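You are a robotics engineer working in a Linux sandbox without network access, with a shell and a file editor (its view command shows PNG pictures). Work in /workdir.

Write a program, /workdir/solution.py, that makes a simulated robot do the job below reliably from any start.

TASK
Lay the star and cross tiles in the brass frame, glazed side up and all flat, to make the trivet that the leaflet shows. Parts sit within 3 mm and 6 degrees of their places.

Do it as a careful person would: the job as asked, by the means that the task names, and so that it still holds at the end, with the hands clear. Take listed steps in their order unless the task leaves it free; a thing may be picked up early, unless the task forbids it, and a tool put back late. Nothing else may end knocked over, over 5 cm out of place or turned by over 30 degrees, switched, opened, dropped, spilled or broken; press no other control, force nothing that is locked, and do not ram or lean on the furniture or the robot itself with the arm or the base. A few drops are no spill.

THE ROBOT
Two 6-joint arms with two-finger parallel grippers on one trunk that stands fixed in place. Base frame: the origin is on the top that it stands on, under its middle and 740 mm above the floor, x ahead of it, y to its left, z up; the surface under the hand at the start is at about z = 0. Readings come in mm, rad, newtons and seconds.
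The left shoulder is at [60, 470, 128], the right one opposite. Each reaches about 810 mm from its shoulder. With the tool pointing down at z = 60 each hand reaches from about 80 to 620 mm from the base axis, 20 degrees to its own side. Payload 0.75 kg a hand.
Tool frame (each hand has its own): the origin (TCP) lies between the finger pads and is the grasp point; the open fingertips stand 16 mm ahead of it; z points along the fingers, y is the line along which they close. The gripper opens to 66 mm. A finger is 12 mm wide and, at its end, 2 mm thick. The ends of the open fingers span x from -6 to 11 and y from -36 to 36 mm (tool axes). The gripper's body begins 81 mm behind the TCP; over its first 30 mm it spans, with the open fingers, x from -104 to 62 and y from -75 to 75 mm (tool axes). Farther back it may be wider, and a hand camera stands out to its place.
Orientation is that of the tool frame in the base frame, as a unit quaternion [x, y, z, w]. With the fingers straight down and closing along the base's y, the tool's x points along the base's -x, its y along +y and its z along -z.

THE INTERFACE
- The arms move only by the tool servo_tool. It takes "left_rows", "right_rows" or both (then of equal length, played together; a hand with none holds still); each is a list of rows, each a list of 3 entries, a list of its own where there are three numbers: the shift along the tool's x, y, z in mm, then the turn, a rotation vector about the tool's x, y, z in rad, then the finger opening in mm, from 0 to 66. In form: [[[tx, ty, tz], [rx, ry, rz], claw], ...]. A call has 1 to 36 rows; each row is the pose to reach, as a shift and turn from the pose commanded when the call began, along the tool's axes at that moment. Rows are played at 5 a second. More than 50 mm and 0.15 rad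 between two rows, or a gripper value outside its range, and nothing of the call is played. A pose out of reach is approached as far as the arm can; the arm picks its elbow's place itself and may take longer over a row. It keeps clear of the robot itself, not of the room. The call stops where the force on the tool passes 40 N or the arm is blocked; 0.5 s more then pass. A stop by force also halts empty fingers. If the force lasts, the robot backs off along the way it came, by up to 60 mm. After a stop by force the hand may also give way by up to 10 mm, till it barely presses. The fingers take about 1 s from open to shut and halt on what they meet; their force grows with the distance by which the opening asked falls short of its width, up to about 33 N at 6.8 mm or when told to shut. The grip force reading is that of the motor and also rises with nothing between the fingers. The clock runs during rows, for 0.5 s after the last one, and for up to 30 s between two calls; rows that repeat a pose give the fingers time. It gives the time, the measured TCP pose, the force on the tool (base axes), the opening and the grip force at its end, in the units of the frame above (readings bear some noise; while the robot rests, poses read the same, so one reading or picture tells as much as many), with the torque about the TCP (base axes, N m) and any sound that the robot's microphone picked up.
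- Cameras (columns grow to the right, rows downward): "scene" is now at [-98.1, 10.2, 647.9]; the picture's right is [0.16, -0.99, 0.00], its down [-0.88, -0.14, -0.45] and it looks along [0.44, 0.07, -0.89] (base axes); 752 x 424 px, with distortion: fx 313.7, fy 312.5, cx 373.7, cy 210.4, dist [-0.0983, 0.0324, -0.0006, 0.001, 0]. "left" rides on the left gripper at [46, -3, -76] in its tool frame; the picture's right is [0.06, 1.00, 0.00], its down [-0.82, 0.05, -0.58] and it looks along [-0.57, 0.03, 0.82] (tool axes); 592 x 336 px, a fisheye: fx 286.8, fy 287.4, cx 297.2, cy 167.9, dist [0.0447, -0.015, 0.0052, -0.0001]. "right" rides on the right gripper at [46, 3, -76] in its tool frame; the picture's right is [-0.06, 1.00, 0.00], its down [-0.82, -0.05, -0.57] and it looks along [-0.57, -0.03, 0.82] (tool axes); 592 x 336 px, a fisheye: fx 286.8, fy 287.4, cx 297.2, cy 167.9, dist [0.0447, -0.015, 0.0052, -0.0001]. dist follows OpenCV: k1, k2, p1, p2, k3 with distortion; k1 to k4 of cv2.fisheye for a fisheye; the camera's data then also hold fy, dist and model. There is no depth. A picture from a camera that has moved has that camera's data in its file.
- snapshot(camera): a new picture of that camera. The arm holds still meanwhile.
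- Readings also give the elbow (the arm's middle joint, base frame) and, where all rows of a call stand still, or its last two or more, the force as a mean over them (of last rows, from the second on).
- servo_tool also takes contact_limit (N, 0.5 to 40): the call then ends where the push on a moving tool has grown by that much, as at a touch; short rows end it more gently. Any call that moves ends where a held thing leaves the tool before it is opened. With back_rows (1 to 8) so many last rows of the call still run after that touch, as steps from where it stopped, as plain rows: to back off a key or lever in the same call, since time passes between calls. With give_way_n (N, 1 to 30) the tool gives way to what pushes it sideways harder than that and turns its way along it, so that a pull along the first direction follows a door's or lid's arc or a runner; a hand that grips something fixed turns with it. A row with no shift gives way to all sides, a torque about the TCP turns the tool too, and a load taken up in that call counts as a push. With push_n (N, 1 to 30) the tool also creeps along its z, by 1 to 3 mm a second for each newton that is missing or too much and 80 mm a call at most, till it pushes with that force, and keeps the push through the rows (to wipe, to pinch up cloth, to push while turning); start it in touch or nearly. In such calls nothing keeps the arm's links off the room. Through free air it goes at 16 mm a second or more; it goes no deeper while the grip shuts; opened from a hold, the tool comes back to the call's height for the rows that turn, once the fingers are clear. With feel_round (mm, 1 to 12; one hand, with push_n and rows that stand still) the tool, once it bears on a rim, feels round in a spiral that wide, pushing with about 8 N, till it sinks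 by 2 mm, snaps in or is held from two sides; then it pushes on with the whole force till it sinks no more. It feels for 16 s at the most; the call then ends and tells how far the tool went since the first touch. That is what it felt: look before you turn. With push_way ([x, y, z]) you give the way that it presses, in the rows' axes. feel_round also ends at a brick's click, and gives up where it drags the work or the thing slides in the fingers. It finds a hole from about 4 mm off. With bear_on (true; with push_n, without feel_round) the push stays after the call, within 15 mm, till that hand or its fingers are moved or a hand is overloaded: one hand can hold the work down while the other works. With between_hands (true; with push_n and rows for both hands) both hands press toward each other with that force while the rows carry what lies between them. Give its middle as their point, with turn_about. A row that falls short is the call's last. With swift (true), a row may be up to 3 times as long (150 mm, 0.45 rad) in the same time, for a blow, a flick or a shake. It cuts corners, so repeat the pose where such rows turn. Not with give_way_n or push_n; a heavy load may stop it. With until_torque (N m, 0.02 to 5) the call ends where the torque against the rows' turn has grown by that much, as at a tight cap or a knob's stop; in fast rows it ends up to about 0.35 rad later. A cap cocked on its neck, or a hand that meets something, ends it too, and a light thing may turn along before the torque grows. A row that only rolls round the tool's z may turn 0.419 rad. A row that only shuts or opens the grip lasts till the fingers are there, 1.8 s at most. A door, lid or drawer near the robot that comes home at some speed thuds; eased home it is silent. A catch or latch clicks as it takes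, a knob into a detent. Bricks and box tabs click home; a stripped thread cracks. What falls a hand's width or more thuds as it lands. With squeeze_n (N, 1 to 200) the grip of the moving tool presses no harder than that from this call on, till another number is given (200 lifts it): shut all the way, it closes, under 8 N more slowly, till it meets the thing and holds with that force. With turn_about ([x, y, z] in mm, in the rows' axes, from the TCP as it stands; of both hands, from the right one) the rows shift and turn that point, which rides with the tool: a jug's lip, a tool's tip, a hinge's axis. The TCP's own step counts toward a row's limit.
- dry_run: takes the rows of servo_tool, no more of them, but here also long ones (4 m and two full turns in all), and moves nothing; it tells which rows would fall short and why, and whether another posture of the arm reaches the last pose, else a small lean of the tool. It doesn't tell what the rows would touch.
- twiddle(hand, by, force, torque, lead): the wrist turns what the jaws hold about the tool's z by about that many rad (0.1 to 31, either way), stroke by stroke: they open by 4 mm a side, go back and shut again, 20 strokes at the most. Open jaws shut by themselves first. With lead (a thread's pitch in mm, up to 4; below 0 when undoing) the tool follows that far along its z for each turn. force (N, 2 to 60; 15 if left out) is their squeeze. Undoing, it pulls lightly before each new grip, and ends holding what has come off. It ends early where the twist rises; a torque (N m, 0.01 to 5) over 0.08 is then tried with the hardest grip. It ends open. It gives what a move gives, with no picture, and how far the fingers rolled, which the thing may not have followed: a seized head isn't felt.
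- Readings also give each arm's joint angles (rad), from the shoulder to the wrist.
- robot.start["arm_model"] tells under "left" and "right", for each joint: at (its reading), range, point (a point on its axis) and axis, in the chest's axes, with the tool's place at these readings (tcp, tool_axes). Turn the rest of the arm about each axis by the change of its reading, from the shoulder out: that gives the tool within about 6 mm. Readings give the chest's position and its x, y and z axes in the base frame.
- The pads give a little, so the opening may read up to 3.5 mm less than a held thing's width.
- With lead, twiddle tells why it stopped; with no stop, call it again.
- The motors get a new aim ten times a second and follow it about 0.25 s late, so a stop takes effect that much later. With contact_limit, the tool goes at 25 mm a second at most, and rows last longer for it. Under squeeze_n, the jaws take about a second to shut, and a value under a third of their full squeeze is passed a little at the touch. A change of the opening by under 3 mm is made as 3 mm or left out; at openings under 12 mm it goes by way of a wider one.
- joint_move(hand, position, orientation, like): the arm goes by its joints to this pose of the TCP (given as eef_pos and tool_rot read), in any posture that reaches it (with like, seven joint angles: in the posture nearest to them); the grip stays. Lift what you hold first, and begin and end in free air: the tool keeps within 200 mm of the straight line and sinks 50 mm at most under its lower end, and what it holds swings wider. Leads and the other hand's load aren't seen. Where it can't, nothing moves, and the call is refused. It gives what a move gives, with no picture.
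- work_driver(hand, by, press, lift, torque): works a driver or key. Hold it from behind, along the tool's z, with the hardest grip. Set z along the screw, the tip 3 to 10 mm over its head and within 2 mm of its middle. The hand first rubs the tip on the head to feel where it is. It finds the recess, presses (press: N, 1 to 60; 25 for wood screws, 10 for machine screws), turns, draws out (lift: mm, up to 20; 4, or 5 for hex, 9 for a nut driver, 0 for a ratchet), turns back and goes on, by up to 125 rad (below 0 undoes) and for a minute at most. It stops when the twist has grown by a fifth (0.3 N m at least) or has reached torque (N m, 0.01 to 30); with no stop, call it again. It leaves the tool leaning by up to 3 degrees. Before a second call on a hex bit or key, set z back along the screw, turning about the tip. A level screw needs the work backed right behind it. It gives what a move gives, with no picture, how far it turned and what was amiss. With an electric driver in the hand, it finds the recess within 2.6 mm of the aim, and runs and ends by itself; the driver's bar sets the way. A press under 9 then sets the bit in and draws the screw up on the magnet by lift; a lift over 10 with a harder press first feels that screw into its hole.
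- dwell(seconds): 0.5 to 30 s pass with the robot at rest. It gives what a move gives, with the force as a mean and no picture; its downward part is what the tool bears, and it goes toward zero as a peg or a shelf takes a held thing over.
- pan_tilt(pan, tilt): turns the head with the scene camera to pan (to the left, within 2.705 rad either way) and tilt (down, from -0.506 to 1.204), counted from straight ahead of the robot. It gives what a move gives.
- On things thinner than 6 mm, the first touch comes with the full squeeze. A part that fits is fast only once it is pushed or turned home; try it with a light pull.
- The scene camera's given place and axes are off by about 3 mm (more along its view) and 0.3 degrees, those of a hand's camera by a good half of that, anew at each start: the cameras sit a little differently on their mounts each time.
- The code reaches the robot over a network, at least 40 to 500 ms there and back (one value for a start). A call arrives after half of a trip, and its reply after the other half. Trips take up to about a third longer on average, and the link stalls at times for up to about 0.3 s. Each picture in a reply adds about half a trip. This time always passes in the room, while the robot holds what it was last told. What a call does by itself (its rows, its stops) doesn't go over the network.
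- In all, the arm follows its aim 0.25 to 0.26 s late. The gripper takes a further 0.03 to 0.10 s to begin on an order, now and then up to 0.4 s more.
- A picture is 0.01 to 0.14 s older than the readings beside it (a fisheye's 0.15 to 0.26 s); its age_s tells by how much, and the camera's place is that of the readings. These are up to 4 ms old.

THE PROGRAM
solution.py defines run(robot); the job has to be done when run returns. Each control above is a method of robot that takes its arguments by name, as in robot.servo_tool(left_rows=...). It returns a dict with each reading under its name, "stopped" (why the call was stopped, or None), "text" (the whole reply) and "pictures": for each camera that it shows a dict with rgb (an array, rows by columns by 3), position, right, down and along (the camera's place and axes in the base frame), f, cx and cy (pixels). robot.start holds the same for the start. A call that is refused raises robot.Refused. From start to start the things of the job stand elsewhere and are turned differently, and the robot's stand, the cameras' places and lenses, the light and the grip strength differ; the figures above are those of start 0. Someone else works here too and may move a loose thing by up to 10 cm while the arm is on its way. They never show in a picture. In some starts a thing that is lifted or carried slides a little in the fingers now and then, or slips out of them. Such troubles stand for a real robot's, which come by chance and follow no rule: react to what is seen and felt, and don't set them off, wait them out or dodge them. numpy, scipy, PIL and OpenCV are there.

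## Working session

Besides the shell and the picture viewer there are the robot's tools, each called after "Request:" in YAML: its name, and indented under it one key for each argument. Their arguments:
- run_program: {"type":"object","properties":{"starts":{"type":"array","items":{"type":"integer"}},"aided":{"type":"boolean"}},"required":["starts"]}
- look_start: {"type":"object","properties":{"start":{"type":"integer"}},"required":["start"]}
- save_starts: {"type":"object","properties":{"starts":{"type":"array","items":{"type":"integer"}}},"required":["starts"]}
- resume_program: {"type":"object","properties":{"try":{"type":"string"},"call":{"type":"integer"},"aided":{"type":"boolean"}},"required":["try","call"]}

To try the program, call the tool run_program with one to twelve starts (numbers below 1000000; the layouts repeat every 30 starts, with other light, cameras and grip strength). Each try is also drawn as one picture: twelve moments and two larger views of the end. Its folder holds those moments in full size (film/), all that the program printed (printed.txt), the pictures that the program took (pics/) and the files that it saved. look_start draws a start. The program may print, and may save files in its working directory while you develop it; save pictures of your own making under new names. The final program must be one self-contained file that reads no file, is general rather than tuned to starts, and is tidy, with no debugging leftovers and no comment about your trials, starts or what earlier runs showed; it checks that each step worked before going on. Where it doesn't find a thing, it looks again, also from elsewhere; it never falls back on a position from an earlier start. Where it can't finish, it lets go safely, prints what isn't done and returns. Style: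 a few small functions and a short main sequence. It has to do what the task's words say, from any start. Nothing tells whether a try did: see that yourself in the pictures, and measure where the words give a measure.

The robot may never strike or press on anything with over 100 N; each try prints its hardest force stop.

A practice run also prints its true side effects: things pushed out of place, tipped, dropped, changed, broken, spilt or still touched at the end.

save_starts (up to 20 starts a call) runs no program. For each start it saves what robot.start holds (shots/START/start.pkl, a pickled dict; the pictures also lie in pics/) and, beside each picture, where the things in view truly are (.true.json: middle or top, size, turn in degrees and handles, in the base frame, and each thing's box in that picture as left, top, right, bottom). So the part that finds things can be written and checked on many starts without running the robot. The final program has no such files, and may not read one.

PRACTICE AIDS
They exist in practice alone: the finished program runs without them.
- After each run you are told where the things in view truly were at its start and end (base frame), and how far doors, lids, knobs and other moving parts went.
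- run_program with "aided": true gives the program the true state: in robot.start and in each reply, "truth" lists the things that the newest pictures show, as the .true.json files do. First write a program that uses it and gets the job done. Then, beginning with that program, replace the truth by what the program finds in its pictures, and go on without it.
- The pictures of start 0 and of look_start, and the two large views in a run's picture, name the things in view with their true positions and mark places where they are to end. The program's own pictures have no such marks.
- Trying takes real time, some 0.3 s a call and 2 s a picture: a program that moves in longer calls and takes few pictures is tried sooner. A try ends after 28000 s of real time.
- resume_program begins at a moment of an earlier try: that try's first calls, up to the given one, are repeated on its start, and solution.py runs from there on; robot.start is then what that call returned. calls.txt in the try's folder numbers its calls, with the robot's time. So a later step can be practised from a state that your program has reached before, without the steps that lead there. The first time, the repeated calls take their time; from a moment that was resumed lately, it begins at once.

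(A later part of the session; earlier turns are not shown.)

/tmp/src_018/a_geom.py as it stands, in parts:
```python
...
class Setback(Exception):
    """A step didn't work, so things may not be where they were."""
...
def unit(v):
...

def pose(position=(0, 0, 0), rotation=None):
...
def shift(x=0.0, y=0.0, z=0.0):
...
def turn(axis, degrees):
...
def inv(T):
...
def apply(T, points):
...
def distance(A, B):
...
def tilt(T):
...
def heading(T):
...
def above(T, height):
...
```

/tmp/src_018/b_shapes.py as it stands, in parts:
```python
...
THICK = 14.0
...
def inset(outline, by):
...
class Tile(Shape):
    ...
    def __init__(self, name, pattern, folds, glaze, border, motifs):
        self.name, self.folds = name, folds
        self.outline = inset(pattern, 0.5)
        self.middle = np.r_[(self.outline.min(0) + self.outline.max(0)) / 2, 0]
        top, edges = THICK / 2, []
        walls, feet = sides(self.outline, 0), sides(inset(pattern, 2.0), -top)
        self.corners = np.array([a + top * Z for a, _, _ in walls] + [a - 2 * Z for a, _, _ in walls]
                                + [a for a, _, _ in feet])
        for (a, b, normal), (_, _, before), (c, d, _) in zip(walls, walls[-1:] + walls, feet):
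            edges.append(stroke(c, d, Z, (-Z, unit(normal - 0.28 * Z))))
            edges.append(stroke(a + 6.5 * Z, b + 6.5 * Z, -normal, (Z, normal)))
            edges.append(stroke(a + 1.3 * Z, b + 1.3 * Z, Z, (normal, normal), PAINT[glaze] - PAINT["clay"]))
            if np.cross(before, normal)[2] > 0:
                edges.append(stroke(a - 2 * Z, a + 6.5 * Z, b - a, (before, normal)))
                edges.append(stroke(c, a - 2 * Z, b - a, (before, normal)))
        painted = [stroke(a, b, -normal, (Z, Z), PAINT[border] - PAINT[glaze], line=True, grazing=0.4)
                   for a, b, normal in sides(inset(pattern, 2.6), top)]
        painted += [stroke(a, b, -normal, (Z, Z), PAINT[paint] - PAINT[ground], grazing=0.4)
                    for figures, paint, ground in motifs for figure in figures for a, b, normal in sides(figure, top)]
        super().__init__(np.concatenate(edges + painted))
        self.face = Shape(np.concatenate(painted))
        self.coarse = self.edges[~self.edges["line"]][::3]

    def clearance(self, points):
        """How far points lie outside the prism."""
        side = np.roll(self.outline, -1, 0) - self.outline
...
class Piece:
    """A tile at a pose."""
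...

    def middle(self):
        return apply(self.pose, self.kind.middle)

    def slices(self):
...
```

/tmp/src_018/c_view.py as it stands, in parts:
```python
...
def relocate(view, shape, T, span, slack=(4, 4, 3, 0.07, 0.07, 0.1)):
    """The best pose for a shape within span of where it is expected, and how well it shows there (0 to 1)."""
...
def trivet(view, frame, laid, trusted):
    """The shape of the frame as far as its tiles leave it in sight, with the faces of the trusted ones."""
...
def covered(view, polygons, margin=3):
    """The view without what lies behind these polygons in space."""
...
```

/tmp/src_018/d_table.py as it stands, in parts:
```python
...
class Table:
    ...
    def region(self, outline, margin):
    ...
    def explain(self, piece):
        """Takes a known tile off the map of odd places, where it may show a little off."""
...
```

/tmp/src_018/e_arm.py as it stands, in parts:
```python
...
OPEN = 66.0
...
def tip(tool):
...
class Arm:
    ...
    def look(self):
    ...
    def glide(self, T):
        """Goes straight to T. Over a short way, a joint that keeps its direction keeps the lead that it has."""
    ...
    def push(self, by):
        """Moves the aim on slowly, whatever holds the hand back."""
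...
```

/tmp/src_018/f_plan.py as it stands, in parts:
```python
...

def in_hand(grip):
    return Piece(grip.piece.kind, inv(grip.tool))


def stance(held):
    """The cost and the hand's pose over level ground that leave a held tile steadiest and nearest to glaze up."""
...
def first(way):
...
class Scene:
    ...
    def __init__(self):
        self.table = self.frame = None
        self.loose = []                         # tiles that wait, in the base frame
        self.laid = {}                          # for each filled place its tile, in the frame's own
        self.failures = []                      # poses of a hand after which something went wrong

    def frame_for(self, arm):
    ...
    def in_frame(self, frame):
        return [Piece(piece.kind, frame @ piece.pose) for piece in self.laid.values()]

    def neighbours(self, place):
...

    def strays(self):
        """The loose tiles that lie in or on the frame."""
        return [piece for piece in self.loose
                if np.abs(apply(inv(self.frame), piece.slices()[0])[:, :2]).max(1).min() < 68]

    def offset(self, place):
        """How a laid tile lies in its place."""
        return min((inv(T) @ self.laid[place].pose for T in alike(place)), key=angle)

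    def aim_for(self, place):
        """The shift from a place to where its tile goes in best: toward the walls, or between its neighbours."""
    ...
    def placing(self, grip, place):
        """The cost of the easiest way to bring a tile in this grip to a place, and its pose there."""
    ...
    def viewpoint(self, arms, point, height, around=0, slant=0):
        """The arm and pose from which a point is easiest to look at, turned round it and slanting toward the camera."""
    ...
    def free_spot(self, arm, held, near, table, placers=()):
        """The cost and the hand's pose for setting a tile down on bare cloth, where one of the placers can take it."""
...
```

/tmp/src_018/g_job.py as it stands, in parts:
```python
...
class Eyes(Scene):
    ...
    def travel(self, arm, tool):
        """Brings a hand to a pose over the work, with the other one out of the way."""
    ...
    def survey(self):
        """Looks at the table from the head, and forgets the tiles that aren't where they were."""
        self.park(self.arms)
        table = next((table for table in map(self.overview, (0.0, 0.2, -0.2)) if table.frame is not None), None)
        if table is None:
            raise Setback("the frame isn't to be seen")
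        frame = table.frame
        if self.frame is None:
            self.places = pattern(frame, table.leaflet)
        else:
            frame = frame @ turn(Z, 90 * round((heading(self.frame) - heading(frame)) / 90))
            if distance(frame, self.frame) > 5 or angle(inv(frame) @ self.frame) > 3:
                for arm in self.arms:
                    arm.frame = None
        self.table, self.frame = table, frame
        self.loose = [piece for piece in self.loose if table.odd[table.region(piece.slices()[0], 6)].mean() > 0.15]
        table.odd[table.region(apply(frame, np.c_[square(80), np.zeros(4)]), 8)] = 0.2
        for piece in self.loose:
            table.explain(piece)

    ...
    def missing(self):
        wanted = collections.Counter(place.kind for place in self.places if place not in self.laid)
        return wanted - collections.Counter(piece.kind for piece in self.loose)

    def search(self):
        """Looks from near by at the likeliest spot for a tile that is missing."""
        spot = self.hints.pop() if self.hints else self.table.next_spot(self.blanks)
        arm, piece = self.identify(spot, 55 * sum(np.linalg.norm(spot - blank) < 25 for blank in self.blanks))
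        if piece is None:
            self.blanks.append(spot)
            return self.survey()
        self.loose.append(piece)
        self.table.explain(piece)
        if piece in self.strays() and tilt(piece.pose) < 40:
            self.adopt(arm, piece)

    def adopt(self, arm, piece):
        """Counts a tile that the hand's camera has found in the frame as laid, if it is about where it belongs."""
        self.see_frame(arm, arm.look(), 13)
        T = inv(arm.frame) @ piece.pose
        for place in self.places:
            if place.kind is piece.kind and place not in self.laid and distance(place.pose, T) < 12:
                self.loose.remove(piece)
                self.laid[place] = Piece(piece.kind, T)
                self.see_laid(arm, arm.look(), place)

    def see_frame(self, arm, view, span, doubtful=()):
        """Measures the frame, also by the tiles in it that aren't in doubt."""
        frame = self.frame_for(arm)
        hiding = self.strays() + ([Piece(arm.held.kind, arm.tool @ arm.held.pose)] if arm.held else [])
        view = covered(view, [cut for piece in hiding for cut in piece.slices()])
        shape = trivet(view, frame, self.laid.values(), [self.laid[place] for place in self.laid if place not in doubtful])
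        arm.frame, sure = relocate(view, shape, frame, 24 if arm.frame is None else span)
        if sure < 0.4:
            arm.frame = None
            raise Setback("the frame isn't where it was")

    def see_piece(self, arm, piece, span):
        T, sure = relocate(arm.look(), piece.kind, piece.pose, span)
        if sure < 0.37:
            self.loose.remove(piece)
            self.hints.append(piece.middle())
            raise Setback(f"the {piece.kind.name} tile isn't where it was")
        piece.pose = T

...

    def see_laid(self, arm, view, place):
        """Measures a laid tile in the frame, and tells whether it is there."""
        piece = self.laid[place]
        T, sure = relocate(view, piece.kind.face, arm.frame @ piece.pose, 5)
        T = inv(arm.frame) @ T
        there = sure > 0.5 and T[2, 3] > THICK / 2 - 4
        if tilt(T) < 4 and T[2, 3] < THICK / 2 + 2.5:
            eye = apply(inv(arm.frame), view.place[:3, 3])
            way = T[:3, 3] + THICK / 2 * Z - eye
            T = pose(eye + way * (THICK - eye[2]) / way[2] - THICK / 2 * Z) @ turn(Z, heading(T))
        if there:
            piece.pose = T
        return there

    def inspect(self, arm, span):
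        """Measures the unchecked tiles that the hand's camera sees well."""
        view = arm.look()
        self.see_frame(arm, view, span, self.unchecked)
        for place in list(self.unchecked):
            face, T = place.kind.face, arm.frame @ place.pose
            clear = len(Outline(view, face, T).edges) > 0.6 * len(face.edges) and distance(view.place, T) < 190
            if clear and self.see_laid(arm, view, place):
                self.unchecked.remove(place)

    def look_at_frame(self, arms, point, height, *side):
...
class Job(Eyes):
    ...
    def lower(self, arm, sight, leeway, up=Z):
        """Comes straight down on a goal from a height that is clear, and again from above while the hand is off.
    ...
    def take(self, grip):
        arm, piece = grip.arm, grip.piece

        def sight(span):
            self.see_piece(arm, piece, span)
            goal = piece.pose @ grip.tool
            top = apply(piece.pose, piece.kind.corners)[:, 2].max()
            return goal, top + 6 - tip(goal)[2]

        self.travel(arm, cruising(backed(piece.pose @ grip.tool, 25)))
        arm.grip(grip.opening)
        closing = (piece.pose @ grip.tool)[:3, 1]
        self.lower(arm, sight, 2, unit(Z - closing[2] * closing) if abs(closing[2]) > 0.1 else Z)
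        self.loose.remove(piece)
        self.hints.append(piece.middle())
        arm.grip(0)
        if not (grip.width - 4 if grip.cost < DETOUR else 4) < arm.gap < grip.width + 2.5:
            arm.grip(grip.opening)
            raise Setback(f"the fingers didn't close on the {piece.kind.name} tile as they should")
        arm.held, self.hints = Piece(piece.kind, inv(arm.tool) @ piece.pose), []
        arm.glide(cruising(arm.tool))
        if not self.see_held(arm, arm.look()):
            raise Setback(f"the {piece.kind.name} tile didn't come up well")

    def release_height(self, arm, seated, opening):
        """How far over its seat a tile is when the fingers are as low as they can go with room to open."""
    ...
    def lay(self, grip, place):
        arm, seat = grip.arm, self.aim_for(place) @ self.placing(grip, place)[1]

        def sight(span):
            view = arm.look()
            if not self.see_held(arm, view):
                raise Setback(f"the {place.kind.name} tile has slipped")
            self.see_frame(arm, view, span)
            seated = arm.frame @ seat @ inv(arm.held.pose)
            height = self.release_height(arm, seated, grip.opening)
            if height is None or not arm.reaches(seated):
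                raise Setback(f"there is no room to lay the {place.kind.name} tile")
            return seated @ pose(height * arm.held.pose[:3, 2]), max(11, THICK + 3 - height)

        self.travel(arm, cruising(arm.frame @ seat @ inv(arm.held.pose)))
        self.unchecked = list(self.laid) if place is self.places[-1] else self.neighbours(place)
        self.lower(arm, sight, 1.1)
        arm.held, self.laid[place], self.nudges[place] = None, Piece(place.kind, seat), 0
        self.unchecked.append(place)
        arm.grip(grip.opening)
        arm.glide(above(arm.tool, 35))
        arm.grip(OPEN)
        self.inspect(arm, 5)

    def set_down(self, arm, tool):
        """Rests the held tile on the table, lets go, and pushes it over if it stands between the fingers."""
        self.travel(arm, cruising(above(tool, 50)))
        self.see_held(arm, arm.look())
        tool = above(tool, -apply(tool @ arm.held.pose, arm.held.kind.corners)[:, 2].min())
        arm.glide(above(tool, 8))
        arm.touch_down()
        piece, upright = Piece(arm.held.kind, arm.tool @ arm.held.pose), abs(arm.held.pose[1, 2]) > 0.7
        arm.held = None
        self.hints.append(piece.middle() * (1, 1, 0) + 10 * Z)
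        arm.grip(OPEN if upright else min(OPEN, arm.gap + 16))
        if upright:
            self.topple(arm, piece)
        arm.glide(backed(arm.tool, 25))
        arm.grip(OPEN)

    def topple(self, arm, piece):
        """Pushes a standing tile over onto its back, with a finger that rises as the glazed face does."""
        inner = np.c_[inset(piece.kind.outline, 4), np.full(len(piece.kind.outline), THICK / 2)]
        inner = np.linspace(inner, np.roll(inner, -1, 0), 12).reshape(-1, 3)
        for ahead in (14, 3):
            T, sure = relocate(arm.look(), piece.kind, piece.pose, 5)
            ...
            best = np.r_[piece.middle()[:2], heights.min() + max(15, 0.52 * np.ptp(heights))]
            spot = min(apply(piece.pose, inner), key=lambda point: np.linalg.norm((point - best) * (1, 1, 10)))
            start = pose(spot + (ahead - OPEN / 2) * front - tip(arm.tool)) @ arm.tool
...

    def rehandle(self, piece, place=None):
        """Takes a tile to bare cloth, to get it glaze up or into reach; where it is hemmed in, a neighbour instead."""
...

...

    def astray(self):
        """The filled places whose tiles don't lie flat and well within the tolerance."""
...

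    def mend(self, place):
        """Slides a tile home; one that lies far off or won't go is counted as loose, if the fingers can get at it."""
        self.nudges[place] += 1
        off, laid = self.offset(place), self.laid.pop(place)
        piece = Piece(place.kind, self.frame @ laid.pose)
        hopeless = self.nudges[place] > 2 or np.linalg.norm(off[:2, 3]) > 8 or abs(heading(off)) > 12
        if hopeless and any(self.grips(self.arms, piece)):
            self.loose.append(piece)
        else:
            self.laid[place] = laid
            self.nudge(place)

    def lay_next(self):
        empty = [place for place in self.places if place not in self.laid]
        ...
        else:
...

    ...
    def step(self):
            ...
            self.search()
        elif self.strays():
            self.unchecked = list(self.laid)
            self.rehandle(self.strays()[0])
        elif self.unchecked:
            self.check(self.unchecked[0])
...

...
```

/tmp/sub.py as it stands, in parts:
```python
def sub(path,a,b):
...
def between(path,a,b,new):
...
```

```bash
cd /workdir && export OMP_NUM_THREADS=1 OPENBLAS_NUM_THREADS=1 && python3 - <<'EOF'
import sys; sys.path.insert(0,'exp')
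from sub import *
# shapes
sub('b_shapes.py','''        self.coarse = self.edges[~self.edges["line"]][::3]
''','''        self.coarse = self.edges[~self.edges["line"]][::3]
        core = np.c_[inset(self.outline, 4), np.full(len(self.outline), top)]
        self.pushable = np.linspace(core, np.roll(core, -1, 0), 12).reshape(-1, 3)     # spots for a fingertip
''')
sub('b_shapes.py','''    def middle(self):
''','''    def moved(self, T):
        return Piece(self.kind, T @ self.pose)

    def middle(self):
''')
# scene
sub('f_plan.py','''        self.laid = {}                          # for each filled place its tile, in the frame's own
''','''        self.laid = {}                          # for each filled place its tile, in the brass frame's own
        self.strays = []                        # tiles that lie in or on it out of place, likewise
''')
sub('f_plan.py','''        return [Piece(piece.kind, frame @ piece.pose) for piece in self.laid.values()]
''','''        return [piece.moved(frame) for piece in [*self.laid.values(), *self.strays]]
''')
between('f_plan.py','    def strays(self):','    def offset(','')
sub('f_plan.py','''def in_hand(grip):''','''def on_frame(frame, piece, margin):
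    return np.abs(apply(inv(frame), piece.slices()[0])[:, :2]).max(1).min() < 68 + margin


def in_hand(grip):''')
# eyes
sub('g_job.py','''        self.loose = [piece for piece in self.loose if table.odd[table.region(piece.slices()[0], 6)].mean() > 0.15]
''','''        self.hints += [piece.middle() for piece in self.loose if on_frame(frame, piece, -10)]
        self.loose = [piece for piece in self.loose if not on_frame(frame, piece, -10)
                      and table.odd[table.region(piece.slices()[0], 6)].mean() > 0.15]
''')
sub('g_job.py','''collections.Counter(piece.kind for piece in self.loose)''','''collections.Counter(piece.kind for piece in self.loose + self.strays)''')
between('g_job.py','''        self.loose.append(piece)
        self.table.explain(piece)''','''    def see_piece(''','''        self.table.explain(piece)
        if not (on_frame(self.frame, piece, 20) and self.adopt(arm, piece)):
            self.loose.append(piece)

    def adopt(self, arm, piece):
        """Tells whether a tile in the hand's sight is in the frame; it counts as laid if it is about where it belongs."""
        view = covered(arm.look(), piece.slices())
        self.see_frame(arm, view, 13, self.unchecked)
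        if not on_frame(arm.frame, piece, 0):
            return False
        piece = piece.moved(inv(arm.frame))
        place = next((place for place in self.places if place.kind is piece.kind and place not in self.laid
                      and distance(place.pose, piece.pose) < 12 and tilt(piece.pose) < 40), None)
        if place is None:
            self.strays.append(piece)
        else:
            self.laid[place] = piece
            self.see_laid(arm, arm.look(), place)
        return True

    def see_frame(self, arm, view, span, doubtful=()):
        """Measures the frame, also by the tiles in it that aren't in doubt."""
        frame = self.frame_for(arm)
        hiding = [piece.moved(frame) for piece in self.strays] + ([arm.held.moved(arm.tool)] if arm.held else [])
        view = covered(view, [cut for piece in hiding for cut in piece.slices()])
        shape = trivet(view, frame, self.laid.values(), [self.laid[place] for place in self.laid if place not in doubtful])
        arm.frame, sure = relocate(view, shape, frame, 24 if arm.frame is None else span)
        if sure < 0.4:
            arm.frame = None
            raise Setback("the frame isn't where it was")

''')
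between('g_job.py','''    def see_laid(''','''    def inspect(''','''    def see_laid(self, arm, view, place):
        """Measures a laid tile, as lying flat unless the picture says otherwise, and tells whether it is there."""
        piece = self.laid[place]
        level = shift(*piece.pose[:2, 3], THICK / 2) @ turn(Z, heading(piece.pose))
        T, sure = relocate(view, piece.kind.face, arm.frame @ level, 7.5, (4, 4, 0.3, 0.003, 0.003, 0.1))
        other, surer = relocate(view, piece.kind.face, arm.frame @ piece.pose, 5)
        T, other = inv(arm.frame) @ T, inv(arm.frame) @ other
        if other[2, 3] > THICK / 2 and surer > sure + (0.15 if tilt(other) < 8 else 0.03):
            T, sure = other, surer
        if sure > 0.5:
            piece.pose = T
        return sure > 0.5

''')
# lay
sub('g_job.py','''        arm, seat = grip.arm, self.aim_for(place) @ self.placing(grip, place)[1]
''','''        arm, seat = grip.arm, self.aim_for(place) @ self.placing(grip, place)[1]
        openings = [arm.gap + 5] + [grip.opening] * (place.kind.folds == 1)     # the first guides the tile's fall
''')
sub('g_job.py','''self.release_height(arm, seated, grip.opening)''','''self.release_height(arm, seated, openings[-1])''')
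sub('g_job.py','''        arm.grip(grip.opening)
        arm.glide(above(arm.tool, 35))
''','''        for opening in openings:
            arm.grip(opening)
        arm.glide(above(arm.tool, 35))
''')
sub('g_job.py','''        piece, upright = Piece(arm.held.kind, arm.tool @ arm.held.pose), abs''','''        piece, upright = arm.held.moved(arm.tool), abs''')
sub('g_job.py','''arm.held, self.hints = Piece(piece.kind, inv(arm.tool) @ piece.pose), []''','''arm.held, self.hints = piece.moved(inv(arm.tool)), []''')
sub('g_job.py','''        inner = np.c_[inset(piece.kind.outline, 4), np.full(len(piece.kind.outline), THICK / 2)]
        inner = np.linspace(inner, np.roll(inner, -1, 0), 12).reshape(-1, 3)
''','')
sub('g_job.py','''min(apply(piece.pose, inner), key''','''min(apply(piece.pose, piece.kind.pushable), key''')
between('g_job.py','''    def rehandle(''','''    def astray(''','''    def put_aside(self, grips, placers=()):
        """Takes a tile to bare cloth by the best of these grips, and tells whether there was a way."""
        grips = sorted(grips, key=lambda grip: grip.cost + stance(in_hand(grip))[0])[:3]
        ways = [(*self.free_spot(grip.arm, in_hand(grip), grip.piece.middle(), self.table, placers), grip) for grip in grips]
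        cost, tool, grip = min([(np.inf, None, None)] + ways, key=first)
        if cost < np.inf:
            self.take(grip)
            self.set_down(grip.arm, tool)
        return cost < np.inf

    def rehandle(self, piece, place=None):
        """Sets a tile down anew, to get it glaze up or into reach; where it is hemmed in, a neighbour instead."""
        self.survey()
        if piece not in self.loose:
            return
        placers = self.placers(self.arms, piece, place) if place else ()
        near = sorted((other for other in self.loose if distance(other.pose, piece.pose) < 100),
                      key=lambda other: distance(other.pose, piece.pose))
        if not any(self.put_aside(self.grips(self.arms, other), placers if other is piece else ()) for other in near):
            self.loose.remove(piece)
            self.hints.append(piece.middle())
            raise Setback(f"there is no way to take the {piece.kind.name} tile")

    def pick_off(self):
        """Takes a stray tile off the frame; where it is hemmed in, its nearest neighbour goes first."""
        self.survey()
        stray, self.unchecked = self.strays[-1], list(self.laid)
        for arm in sorted(self.arms, key=lambda arm: np.linalg.norm(apply(self.frame, stray.middle()) - arm.shoulder)):
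            self.look_at_frame([arm], stray.middle(), 70)
            piece = self.strays.pop().moved(self.frame_for(arm))
            self.loose.append(piece)
            if self.put_aside(self.grips([arm], piece)):
                self.unchecked = list(self.laid)
                return
            self.loose.remove(piece)
            self.strays.append(stray)
        self.strays.insert(0, self.strays.pop())
        if len(self.strays) == 1 and self.laid:
            self.strays.append(self.laid.pop(min(self.laid, key=lambda place: distance(place.pose, stray.pose))))
        raise Setback(f"there is no way to take the {stray.kind.name} tile")

    def nudge(self, place):
        """Slides a laid tile home with the shut fingertips resting on its face, behind its middle."""
        piece = self.laid[place]
        arm, tool = self.viewpoint(self.arms, apply(self.frame, piece.middle()), 60)
        if arm is None:
            raise Setback("the frame is out of reach")

        def way():
            return (place.pose[:3, 3] - piece.pose[:3, 3]) * (1, 1, 0)

        def sight(span):
            view = arm.look()
            self.see_frame(arm, view, span, [place])
            self.see_laid(arm, view, place)
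            return pose(apply(arm.frame @ piece.pose, spot) + 2 * Z - tip(tool)) @ tool, 11

        spot = min(piece.kind.pushable, key=lambda spot: np.linalg.norm(spot + 7 * unit(way()) @ piece.pose[:3, :3]))
        self.travel(arm, tool)
        sight(13)
        if place not in self.astray():
            return
        arm.grip(0)
        self.unchecked = self.neighbours(place) + [place]
        self.lower(arm, sight, 2)
        arm.push(-4 * Z)
        for _ in range(12):
            slipped = np.linalg.norm((tip(sight(3)[0]) - tip(arm.tool))[:2]) > 5
            if slipped or np.linalg.norm(way()) < 1.2 and tilt(piece.pose) < 4:
                break
            arm.push(2 * arm.frame[:3, :3] @ unit(way()))
        arm.glide(above(arm.tool, 35))
        arm.grip(OPEN)
        self.inspect(arm, 5)

''')
between('g_job.py','''    def mend(''','''    def lay_next(''','''    def mend(self, place):
        """Slides a tile home; one that lies far off or won't go counts as a stray, if the fingers can get at it."""
        self.nudges[place] += 1
        off, piece = self.offset(place), self.laid.pop(place)
        hopeless = self.nudges[place] > 3 or np.linalg.norm(off[:2, 3]) > 8 or abs(heading(off)) > 12
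        if hopeless and any(any(self.grips([arm], piece.moved(self.frame_for(arm)))) for arm in self.arms):
            self.strays.append(piece)
        else:
            self.laid[place] = piece
            self.nudge(place)

''')
sub('g_job.py','''        elif self.strays():
            self.unchecked = list(self.laid)
            self.rehandle(self.strays()[0])
''','''        elif self.strays:
            self.pick_off()
''')
EOF
python3 build.py exp/trace.py; python3 lint.py
```

```text
1596 lines
undefined set()
attrs set()
unused ['__getattr__']
long [726, 1530, 1557, 1558, 1560, 1561, 1563, 1567, 1568, 1573, 1574, 1575, 1577, 1583, 1584]
```

```bash
cd /workdir && ls && wc -l src/*.py
```

```text
build.py
ctx.py
dev.py
exp
kin.py
lays.py
lint.py
mont.py
old_paramfit.py
old_src_018
pics
runs
shots
solution.py
src
start0
v
   86 src/a_geom.py
  218 src/b_shapes.py
  157 src/c_view.py
   79 src/d_find.py
  112 src/d_table.py
  141 src/e_arm.py
  246 src/f_plan.py
  484 src/g_job.py
 1523 total
```

```bash
cd /workdir && cat src/g_job.py
```

```text
# ---------------------------------------------------------------- getting about and looking

SIDES = (0, 0), (110, 15), (-110, 15)           # how far round a thing each further look goes, and how it slants


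class Target:
    """A goal for a hand that comes down on it, kept in sight of the hand's camera.

    The hand leans a little, unknown to its readings, so the goal seems to drift as it nears; that is allowed for."""

    def __init__(self, arm, sight, up):
        self.arm, self.sight, self.up = arm, sight, up
        self.goal, self.clear = sight(13)
        self.here, self.seen = tip(arm.tool), tip(self.goal)
        self.sunk, self.drift = 4.0, np.zeros(3)

    def renew(self, span):
        goal, self.clear = self.sight(span)
        here, seen = tip(self.arm.tool), tip(goal)
        sunk, drift = (self.here - here) @ self.up, np.cross(self.up, np.cross(seen - self.seen, self.up))
        if sunk > 5 and np.linalg.norm(drift) < 1 + 0.14 * sunk:
            self.sunk, self.drift = self.sunk + sunk, self.drift + drift
        self.here, self.seen = here, seen
        self.goal = pose(self.drift / self.sunk * ((here - seen) @ self.up)) @ goal

    def miss(self):
        """How far the hand is beside the goal (mm, with its turn counted in), and how far above it."""
        off = tip(self.arm.tool) - tip(self.goal)
        return max(np.linalg.norm(np.cross(off, self.up)), angle(inv(self.goal) @ self.arm.tool) / 2), off @ self.up


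class Eyes(Scene):
    """Brings the cameras where they are needed, and keeps the scene up to date."""

    def __init__(self, robot):
        super().__init__()
        self.robot, self.arms = robot, [Arm(robot, "left"), Arm(robot, "right")]
        self.places, self.bound_for = [], None
        self.hints, self.blanks = [], []        # spots where a tile should be, and those that had none
        self.unchecked = []                     # filled places that want a look

    def move(self, arm, tool):
        if tip(arm.tool)[2] < CRUISE - 15:
            arm.glide(cruising(backed(arm.tool, 15)))
        arm.regain_aim()
        for stop in self.route(arm, tool) if self.table else [tool]:
            arm.glide(stop)
            arm.regain_aim()

    def park(self, arms):
        for arm in arms:
            if distance(arm.tool, arm.home) > 30:
                self.move(arm, arm.home)

    def travel(self, arm, tool):
        """Brings a hand to a pose over the work, with the other one out of the way."""
        self.bound_for = tool
        self.park(other for other in self.arms if other is not arm)
        self.move(arm, tool)

    def overview(self, pan=0.0):
        self.robot.pan_tilt(pan=pan, tilt=1.0)
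        return Table(View(self.robot.snapshot(camera="scene")["pictures"]["scene"]))

    def survey(self):
        """Looks at the table from the head, and forgets the tiles that aren't where they were."""
        self.park(self.arms)
        table = next((table for table in map(self.overview, (0.0, 0.2, -0.2)) if table.frame is not None), None)
        if table is None:
            raise Setback("the frame isn't to be seen")
        frame = table.frame
        if self.frame is None:
            self.places = pattern(frame, table.leaflet)
        else:
            frame = frame @ turn(Z, 90 * round((heading(self.frame) - heading(frame)) / 90))
            if distance(frame, self.frame) > 5 or angle(inv(frame) @ self.frame) > 3:
                for arm in self.arms:
                    arm.frame = None
        self.table, self.frame = table, frame
        self.hints += [piece.middle() for piece in self.loose if on_frame(frame, piece, -10)]
        self.loose = [piece for piece in self.loose if not on_frame(frame, piece, -10)
                      and table.odd[table.region(piece.slices()[0], 6)].mean() > 0.15]
        table.odd[table.region(apply(frame, np.c_[square(80), np.zeros(4)]), 8)] = 0.2
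        for piece in self.loose:
            table.explain(piece)

    def identify(self, spot, first_side):
        """The tile at a spot that isn't known yet, seen from more sides unless it clearly lies glaze up."""
        views, pieces, arms, piece, sure = [], [], self.arms, None, 0
        for around, slant in SIDES:
            arm, tool = self.viewpoint(arms, spot, 70, first_side + around, slant)
            if arm is not None:
                self.travel(arm, tool)
                views, arms = views + [arm.look()], [arm]
                pieces += candidates(views[-1], spot, known=self.loose + self.in_frame(self.frame_for(arm)))
                piece, sure = recognise(views, pieces) if pieces else (None, 0)
                if sure > 0.6 and (tilt(piece.pose) < 40 or len(views) > 1):
                    break
        return arms[0], piece if sure > 0.39 else None

    def missing(self):
        wanted = collections.Counter(place.kind for place in self.places if place not in self.laid)
        return wanted - collections.Counter(piece.kind for piece in self.loose + self.strays)

    def search(self):
        """Looks from near by at the likeliest spot for a tile that is missing."""
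        spot = self.hints.pop() if self.hints else self.table.next_spot(self.blanks)
        arm, piece = self.identify(spot, 55 * sum(np.linalg.norm(spot - blank) < 25 for blank in self.blanks))
        if piece is None:
            self.blanks.append(spot)
            return self.survey()
        self.table.explain(piece)
        if not (on_frame(self.frame, piece, 20) and self.adopt(arm, piece)):
            self.loose.append(piece)

    def adopt(self, arm, piece):
        """Tells whether a tile in the hand's sight is in the frame; it counts as laid if it is about where it belongs."""
        view = covered(arm.look(), piece.slices())
        self.see_frame(arm, view, 13, self.unchecked)
        if not on_frame(arm.frame, piece, 0):
            return False
        piece = piece.moved(inv(arm.frame))
        place = next((place for place in self.places if place.kind is piece.kind and place not in self.laid
                      and distance(place.pose, piece.pose) < 12 and tilt(piece.pose) < 40), None)
        if place is None:
            self.strays.append(piece)
        else:
            self.laid[place] = piece
            self.see_laid(arm, arm.look(), place)
        return True

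    def see_frame(self, arm, view, span, doubtful=()):
        """Measures the frame, also by the tiles in it that aren't in doubt."""
        frame = self.frame_for(arm)
        hiding = [piece.moved(frame) for piece in self.strays] + ([arm.held.moved(arm.tool)] if arm.held else [])
        view = covered(view, [cut for piece in hiding for cut in piece.slices()])
        shape = trivet(view, frame, self.laid.values(), [self.laid[place] for place in self.laid if place not in doubtful])
        arm.frame, sure = relocate(view, shape, frame, 24 if arm.frame is None else span)
        if sure < 0.4:
            arm.frame = None
            raise Setback("the frame isn't where it was")

    def see_piece(self, arm, piece, span):
        T, sure = relocate(arm.look(), piece.kind, piece.pose, span)
        if sure < 0.37:
            self.loose.remove(piece)
            self.hints.append(piece.middle())
            raise Setback(f"the {piece.kind.name} tile isn't where it was")
        piece.pose = T

    def see_held(self, arm, view):
        """Measures the tile in the fingers, and tells whether it is there."""
        held = arm.held
        T, sure = relocate(view, held.kind, arm.tool @ held.pose, 3, (2, 2, 2, 0.05, 0.05, 0.05))
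        for piece in candidates(view, apply(arm.tool, held.middle()), [held.kind], 16) if sure < 0.5 else ():
            other, surer = relocate(view, held.kind, min(alike(piece), key=lambda at: angle(inv(at) @ T)), 0)
            if surer > sure:
                T, sure = other, surer
        if sure > 0.33:
            held.pose = inv(arm.tool) @ T
        return sure > 0.33

    def see_laid(self, arm, view, place):
        """Measures a laid tile, as lying flat unless the picture says otherwise, and tells whether it is there."""
        piece = self.laid[place]
        level = shift(*piece.pose[:2, 3], THICK / 2) @ turn(Z, heading(piece.pose))
        T, sure = relocate(view, piece.kind.face, arm.frame @ level, 7.5, (4, 4, 0.3, 0.003, 0.003, 0.1))
        other, surer = relocate(view, piece.kind.face, arm.frame @ piece.pose, 5)
        T, other = inv(arm.frame) @ T, inv(arm.frame) @ other
        if other[2, 3] > THICK / 2 and surer > sure + (0.15 if tilt(other) < 8 else 0.03):
            T, sure = other, surer
        if sure > 0.5:
            piece.pose = T
        return sure > 0.5

    def inspect(self, arm, span):
        """Measures the unchecked tiles that the hand's camera sees well."""
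        view = arm.look()
        self.see_frame(arm, view, span, self.unchecked)
        for place in list(self.unchecked):
            face, T = place.kind.face, arm.frame @ place.pose
            clear = len(Outline(view, face, T).edges) > 0.6 * len(face.edges) and distance(view.place, T) < 190
            if clear and self.see_laid(arm, view, place):
                self.unchecked.remove(place)

    def look_at_frame(self, arms, point, height, *side):
        arm, tool = self.viewpoint(arms, apply(self.frame, point), height, *side)
        if arm is not None:
            self.travel(arm, tool)
            self.inspect(arm, 13)

    def check(self, place):
        """Looks for a laid tile from several sides, and counts it as missing if it isn't there."""
        for side in SIDES:
            self.look_at_frame(self.arms, self.laid[place].middle(), 60, *side)
            if place not in self.unchecked:
                return
        self.unchecked.remove(place)
        self.hints.append(apply(self.frame, self.laid.pop(place).middle()))


# ---------------------------------------------------------------- handling tiles

class Job(Eyes):
    def __init__(self, robot):
        super().__init__(robot)
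        self.nudges, self.upset = collections.Counter(), True

    def lower(self, arm, sight, leeway, up=Z):
        """Comes straight down on a goal from a height that is clear, and again from above while the hand is off.

        sight(span) looks, and gives the goal and that height."""
        target = Target(arm, sight, up)
        for attempt in range(7):
            for extra in (14, 0):
                arm.glide(pose((target.clear + extra) * up) @ target.goal)
                target.renew(5)
            beside, over = target.miss()
            if beside < leeway + attempt / 6:
                arm.glide(pose(-over * up) @ arm.tool)
                target.renew(3)
                beside, over = target.miss()
                if beside < leeway + 0.4 + attempt / 6 and abs(over) < 1.3 + attempt / 6:
                    return
        raise Setback("the hand doesn't come to rest where it should")

    def take(self, grip):
        arm, piece = grip.arm, grip.piece

        def sight(span):
            self.see_piece(arm, piece, span)
            goal = piece.pose @ grip.tool
            top = apply(piece.pose, piece.kind.corners)[:, 2].max()
            return goal, top + 6 - tip(goal)[2]

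        self.travel(arm, cruising(backed(piece.pose @ grip.tool, 25)))
        arm.grip(grip.opening)
        closing = (piece.pose @ grip.tool)[:3, 1]
        self.lower(arm, sight, 2, unit(Z - closing[2] * closing) if abs(closing[2]) > 0.1 else Z)
        self.loose.remove(piece)
        self.hints.append(piece.middle())
        arm.grip(0)
        if not (grip.width - 4 if grip.cost < DETOUR else 4) < arm.gap < grip.width + 2.5:
            arm.grip(grip.opening)
            raise Setback(f"the fingers didn't close on the {piece.kind.name} tile as they should")
        arm.held, self.hints = piece.moved(inv(arm.tool)), []
        arm.glide(cruising(arm.tool))
        if not self.see_held(arm, arm.look()):
            raise Setback(f"the {piece.kind.name} tile didn't come up well")

    def release_height(self, arm, seated, opening):
        """How far over its seat a tile is when the fingers are as low as they can go with room to open."""
        points = np.vstack([finger_points(gap) for gap in np.linspace(arm.gap, opening, 3)])
        return next((height for height in np.arange(0.5, 12, 0.5)
                     if self.finger_room(apply(above(seated, height), points), arm.frame) > 1), None)

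    def lay(self, grip, place):
        arm, seat = grip.arm, self.aim_for(place) @ self.placing(grip, place)[1]
        openings = [arm.gap + 5] + [grip.opening] * (place.kind.folds == 1)     # the first guides the tile's fall

        def sight(span):
            view = arm.look()
            if not self.see_held(arm, view):
                raise Setback(f"the {place.kind.name} tile has slipped")
            self.see_frame(arm, view, span)
            seated = arm.frame @ seat @ inv(arm.held.pose)
            height = self.release_height(arm, seated, openings[-1])
            if height is None or not arm.reaches(seated):
                raise Setback(f"there is no room to lay the {place.kind.name} tile")
            return seated @ pose(height * arm.held.pose[:3, 2]), max(11, THICK + 3 - height)

        self.travel(arm, cruising(arm.frame @ seat @ inv(arm.held.pose)))
        self.unchecked = list(self.laid) if place is self.places[-1] else self.neighbours(place)
        self.lower(arm, sight, 1.1)
        arm.held, self.laid[place], self.nudges[place] = None, Piece(place.kind, seat), 0
        self.unchecked.append(place)
        for opening in openings:
            arm.grip(opening)
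        arm.glide(above(arm.tool, 35))
        arm.grip(OPEN)
        self.inspect(arm, 5)

    def set_down(self, arm, tool):
        """Rests the held tile on the table, lets go, and pushes it over if it stands between the fingers."""
        self.travel(arm, cruising(above(tool, 50)))
        self.see_held(arm, arm.look())
        tool = above(tool, -apply(tool @ arm.held.pose, arm.held.kind.corners)[:, 2].min())
        arm.glide(above(tool, 8))
        arm.touch_down()
        piece, upright = arm.held.moved(arm.tool), abs(arm.held.pose[1, 2]) > 0.7
        arm.held = None
        self.hints.append(piece.middle() * (1, 1, 0) + 10 * Z)
        arm.grip(OPEN if upright else min(OPEN, arm.gap + 16))
        if upright:
            self.topple(arm, piece)
        arm.glide(backed(arm.tool, 25))
        arm.grip(OPEN)

    def topple(self, arm, piece):
        """Pushes a standing tile over onto its back, with a finger that rises as the glazed face does."""
        for ahead in (14, 3):
            T, sure = relocate(arm.look(), piece.kind, piece.pose, 5)
            piece.pose = T if sure > 0.37 else piece.pose
            front, heights = unit(piece.pose[:3, 2] * (1, 1, 0)), apply(piece.pose, piece.kind.corners)[:, 2]
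            best = np.r_[piece.middle()[:2], heights.min() + max(15, 0.52 * np.ptp(heights))]
            spot = min(apply(piece.pose, piece.kind.pushable), key=lambda point: np.linalg.norm((point - best) * (1, 1, 10)))
            start = pose(spot + (ahead - OPEN / 2) * front - tip(arm.tool)) @ arm.tool
            arm.glide(start)
        for on in (16, 30):
            arm.glide(pose(6 * Z - on * front) @ start)
        self.hints[-1] -= 15 * front

    def put_aside(self, grips, placers=()):
        """Takes a tile to bare cloth by the best of these grips, and tells whether there was a way."""
        grips = sorted(grips, key=lambda grip: grip.cost + stance(in_hand(grip))[0])[:3]
        ways = [(*self.free_spot(grip.arm, in_hand(grip), grip.piece.middle(), self.table, placers), grip) for grip in grips]
        cost, tool, grip = min([(np.inf, None, None)] + ways, key=first)
        if cost < np.inf:
            self.take(grip)
            self.set_down(grip.arm, tool)
        return cost < np.inf

    def rehandle(self, piece, place=None):
        """Sets a tile down anew, to get it glaze up or into reach; where it is hemmed in, a neighbour instead."""
        self.survey()
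        if piece not in self.loose:
            return
        placers = self.placers(self.arms, piece, place) if place else ()
        near = sorted((other for other in self.loose if distance(other.pose, piece.pose) < 100),
                      key=lambda other: distance(other.pose, piece.pose))
        if not any(self.put_aside(self.grips(self.arms, other), placers if other is piece else ()) for other in near):
            self.loose.remove(piece)
            self.hints.append(piece.middle())
            raise Setback(f"there is no way to take the {piece.kind.name} tile")

    def pick_off(self):
        """Takes a stray tile off the frame; where it is hemmed in, its nearest neighbour goes first."""
        self.survey()
        stray, self.unchecked = self.strays[-1], list(self.laid)
        for arm in sorted(self.arms, key=lambda arm: np.linalg.norm(apply(self.frame, stray.middle()) - arm.shoulder)):
            self.look_at_frame([arm], stray.middle(), 70)
            piece = self.strays.pop().moved(self.frame_for(arm))
            self.loose.append(piece)
            if self.put_aside(self.grips([arm], piece)):
                self.unchecked = list(self.laid)
                return
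            self.loose.remove(piece)
            self.strays.append(stray)
        self.strays.insert(0, self.strays.pop())
        if len(self.strays) == 1 and self.laid:
            self.strays.append(self.laid.pop(min(self.laid, key=lambda place: distance(place.pose, stray.pose))))
        raise Setback(f"there is no way to take the {stray.kind.name} tile")

    def nudge(self, place):
        """Slides a laid tile home with the shut fingertips resting on its face, behind its middle."""
        piece = self.laid[place]
        arm, tool = self.viewpoint(self.arms, apply(self.frame, piece.middle()), 60)
        if arm is None:
            raise Setback("the frame is out of reach")

        def way():
            return (place.pose[:3, 3] - piece.pose[:3, 3]) * (1, 1, 0)

        def sight(span):
            view = arm.look()
            self.see_frame(arm, view, span, [place])
            self.see_laid(arm, view, place)
            return pose(apply(arm.frame @ piece.pose, spot) + 2 * Z - tip(tool)) @ tool, 11

        spot = min(piece.kind.pushable, key=lambda spot: np.linalg.norm(spot + 7 * unit(way()) @ piece.pose[:3, :3]))
        self.travel(arm, tool)
        sight(13)
        if place not in self.astray():
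            return
        arm.grip(0)
        self.unchecked = self.neighbours(place) + [place]
        self.lower(arm, sight, 2)
        arm.push(-4 * Z)
        for _ in range(12):
            slipped = np.linalg.norm((tip(sight(3)[0]) - tip(arm.tool))[:2]) > 5
            if slipped or np.linalg.norm(way()) < 1.2 and tilt(piece.pose) < 4:
                break
            arm.push(2 * arm.frame[:3, :3] @ unit(way()))
        arm.glide(above(arm.tool, 35))
        arm.grip(OPEN)
        self.inspect(arm, 5)

    def astray(self):
        """The filled places whose tiles don't lie flat and well within the tolerance."""
        return [place for place in self.laid
                if np.linalg.norm(self.offset(place)[:3, 3]) > 2.4 or angle(self.offset(place)) > 3.9]

    def mend(self, place):
        """Slides a tile home; one that lies far off or won't go counts as a stray, if the fingers can get at it."""
        self.nudges[place] += 1
        off, piece = self.offset(place), self.laid.pop(place)
        hopeless = self.nudges[place] > 3 or np.linalg.norm(off[:2, 3]) > 8 or abs(heading(off)) > 12
        if hopeless and any(any(self.grips([arm], piece.moved(self.frame_for(arm)))) for arm in self.arms):
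            self.strays.append(piece)
        else:
            self.laid[place] = piece
            self.nudge(place)

    def lay_next(self):
        empty = [place for place in self.places if place not in self.laid]
        place, piece, grip = self.choose(self.arms, [place for place in empty if place.kind is empty[0].kind])
        if grip is None:
            self.rehandle(piece, place)
        elif grip.arm.frame is None:
            self.look_at_frame([grip.arm], 0 * Z, 110)
        else:
            self.take(grip)
            self.lay(grip, place)

    def free_hands(self):
        """Sets down what a hand still holds, or notes where it was lost."""
        for arm in self.arms:
            if arm.held:
                arm.grip(0)
                if arm.gap < 4:
                    self.hints.append(tip(arm.tool) * (1, 1, 0) + 13 * Z)
                    arm.held, self.unchecked = None, list(self.laid)
                else:
                    self.move(arm, cruising(arm.tool))
                    tool = self.free_spot(arm, arm.held, tip(arm.tool), self.overview())[1]
                    if tool is None:
                        raise Setback("there is no room to set a tile down")
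                    self.set_down(arm, tool)
            self.move(arm, cruising(arm.tool))
            arm.grip(OPEN)

    def step(self):
        """Does what is most pressing, and tells whether there was anything."""
        askew = [piece for piece in self.loose if tilt(piece.pose) > 50]
        if self.upset:
            self.free_hands()
            self.survey()
            self.upset = False
        elif self.missing():
            self.search()
        elif self.strays:
            self.pick_off()
        elif self.unchecked:
            self.check(self.unchecked[0])
        elif self.astray():
            self.mend(self.astray()[0])
        elif len(self.laid) == len(self.places):
            return False
        elif askew:
            self.rehandle(askew[0])
        else:
            self.lay_next()
        return True

    def note_setback(self):
        self.failures += [] if self.bound_for is None else [self.bound_for]
        self.bound_for, self.upset = None, True
        for arm in self.arms:
            arm.frame = None

    def undone(self):
        left = [f"one {place.kind.name} tile isn't laid" for place in self.places if place not in self.laid]
        left += [f"one {place.kind.name} tile doesn't sit well" for place in self.astray()]
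        left += [f"one {place.kind.name} tile isn't checked" for place in self.unchecked]
        return left if self.places else ["the frame wasn't found"]


def run(robot):
    job = Job(robot)
    for _ in range(140):
        try:
            if not job.step():
                break
        except (Setback, robot.Refused) as setback:
            print("Taking a new look:", setback)
            job.note_setback()
    try:
        job.free_hands()
        job.park(job.arms)
    except (Setback, robot.Refused) as setback:
        print("The hands may not be clear:", setback)
    print("Not done: " + "; ".join(job.undone()) if job.undone() else "The trivet is laid.")
```

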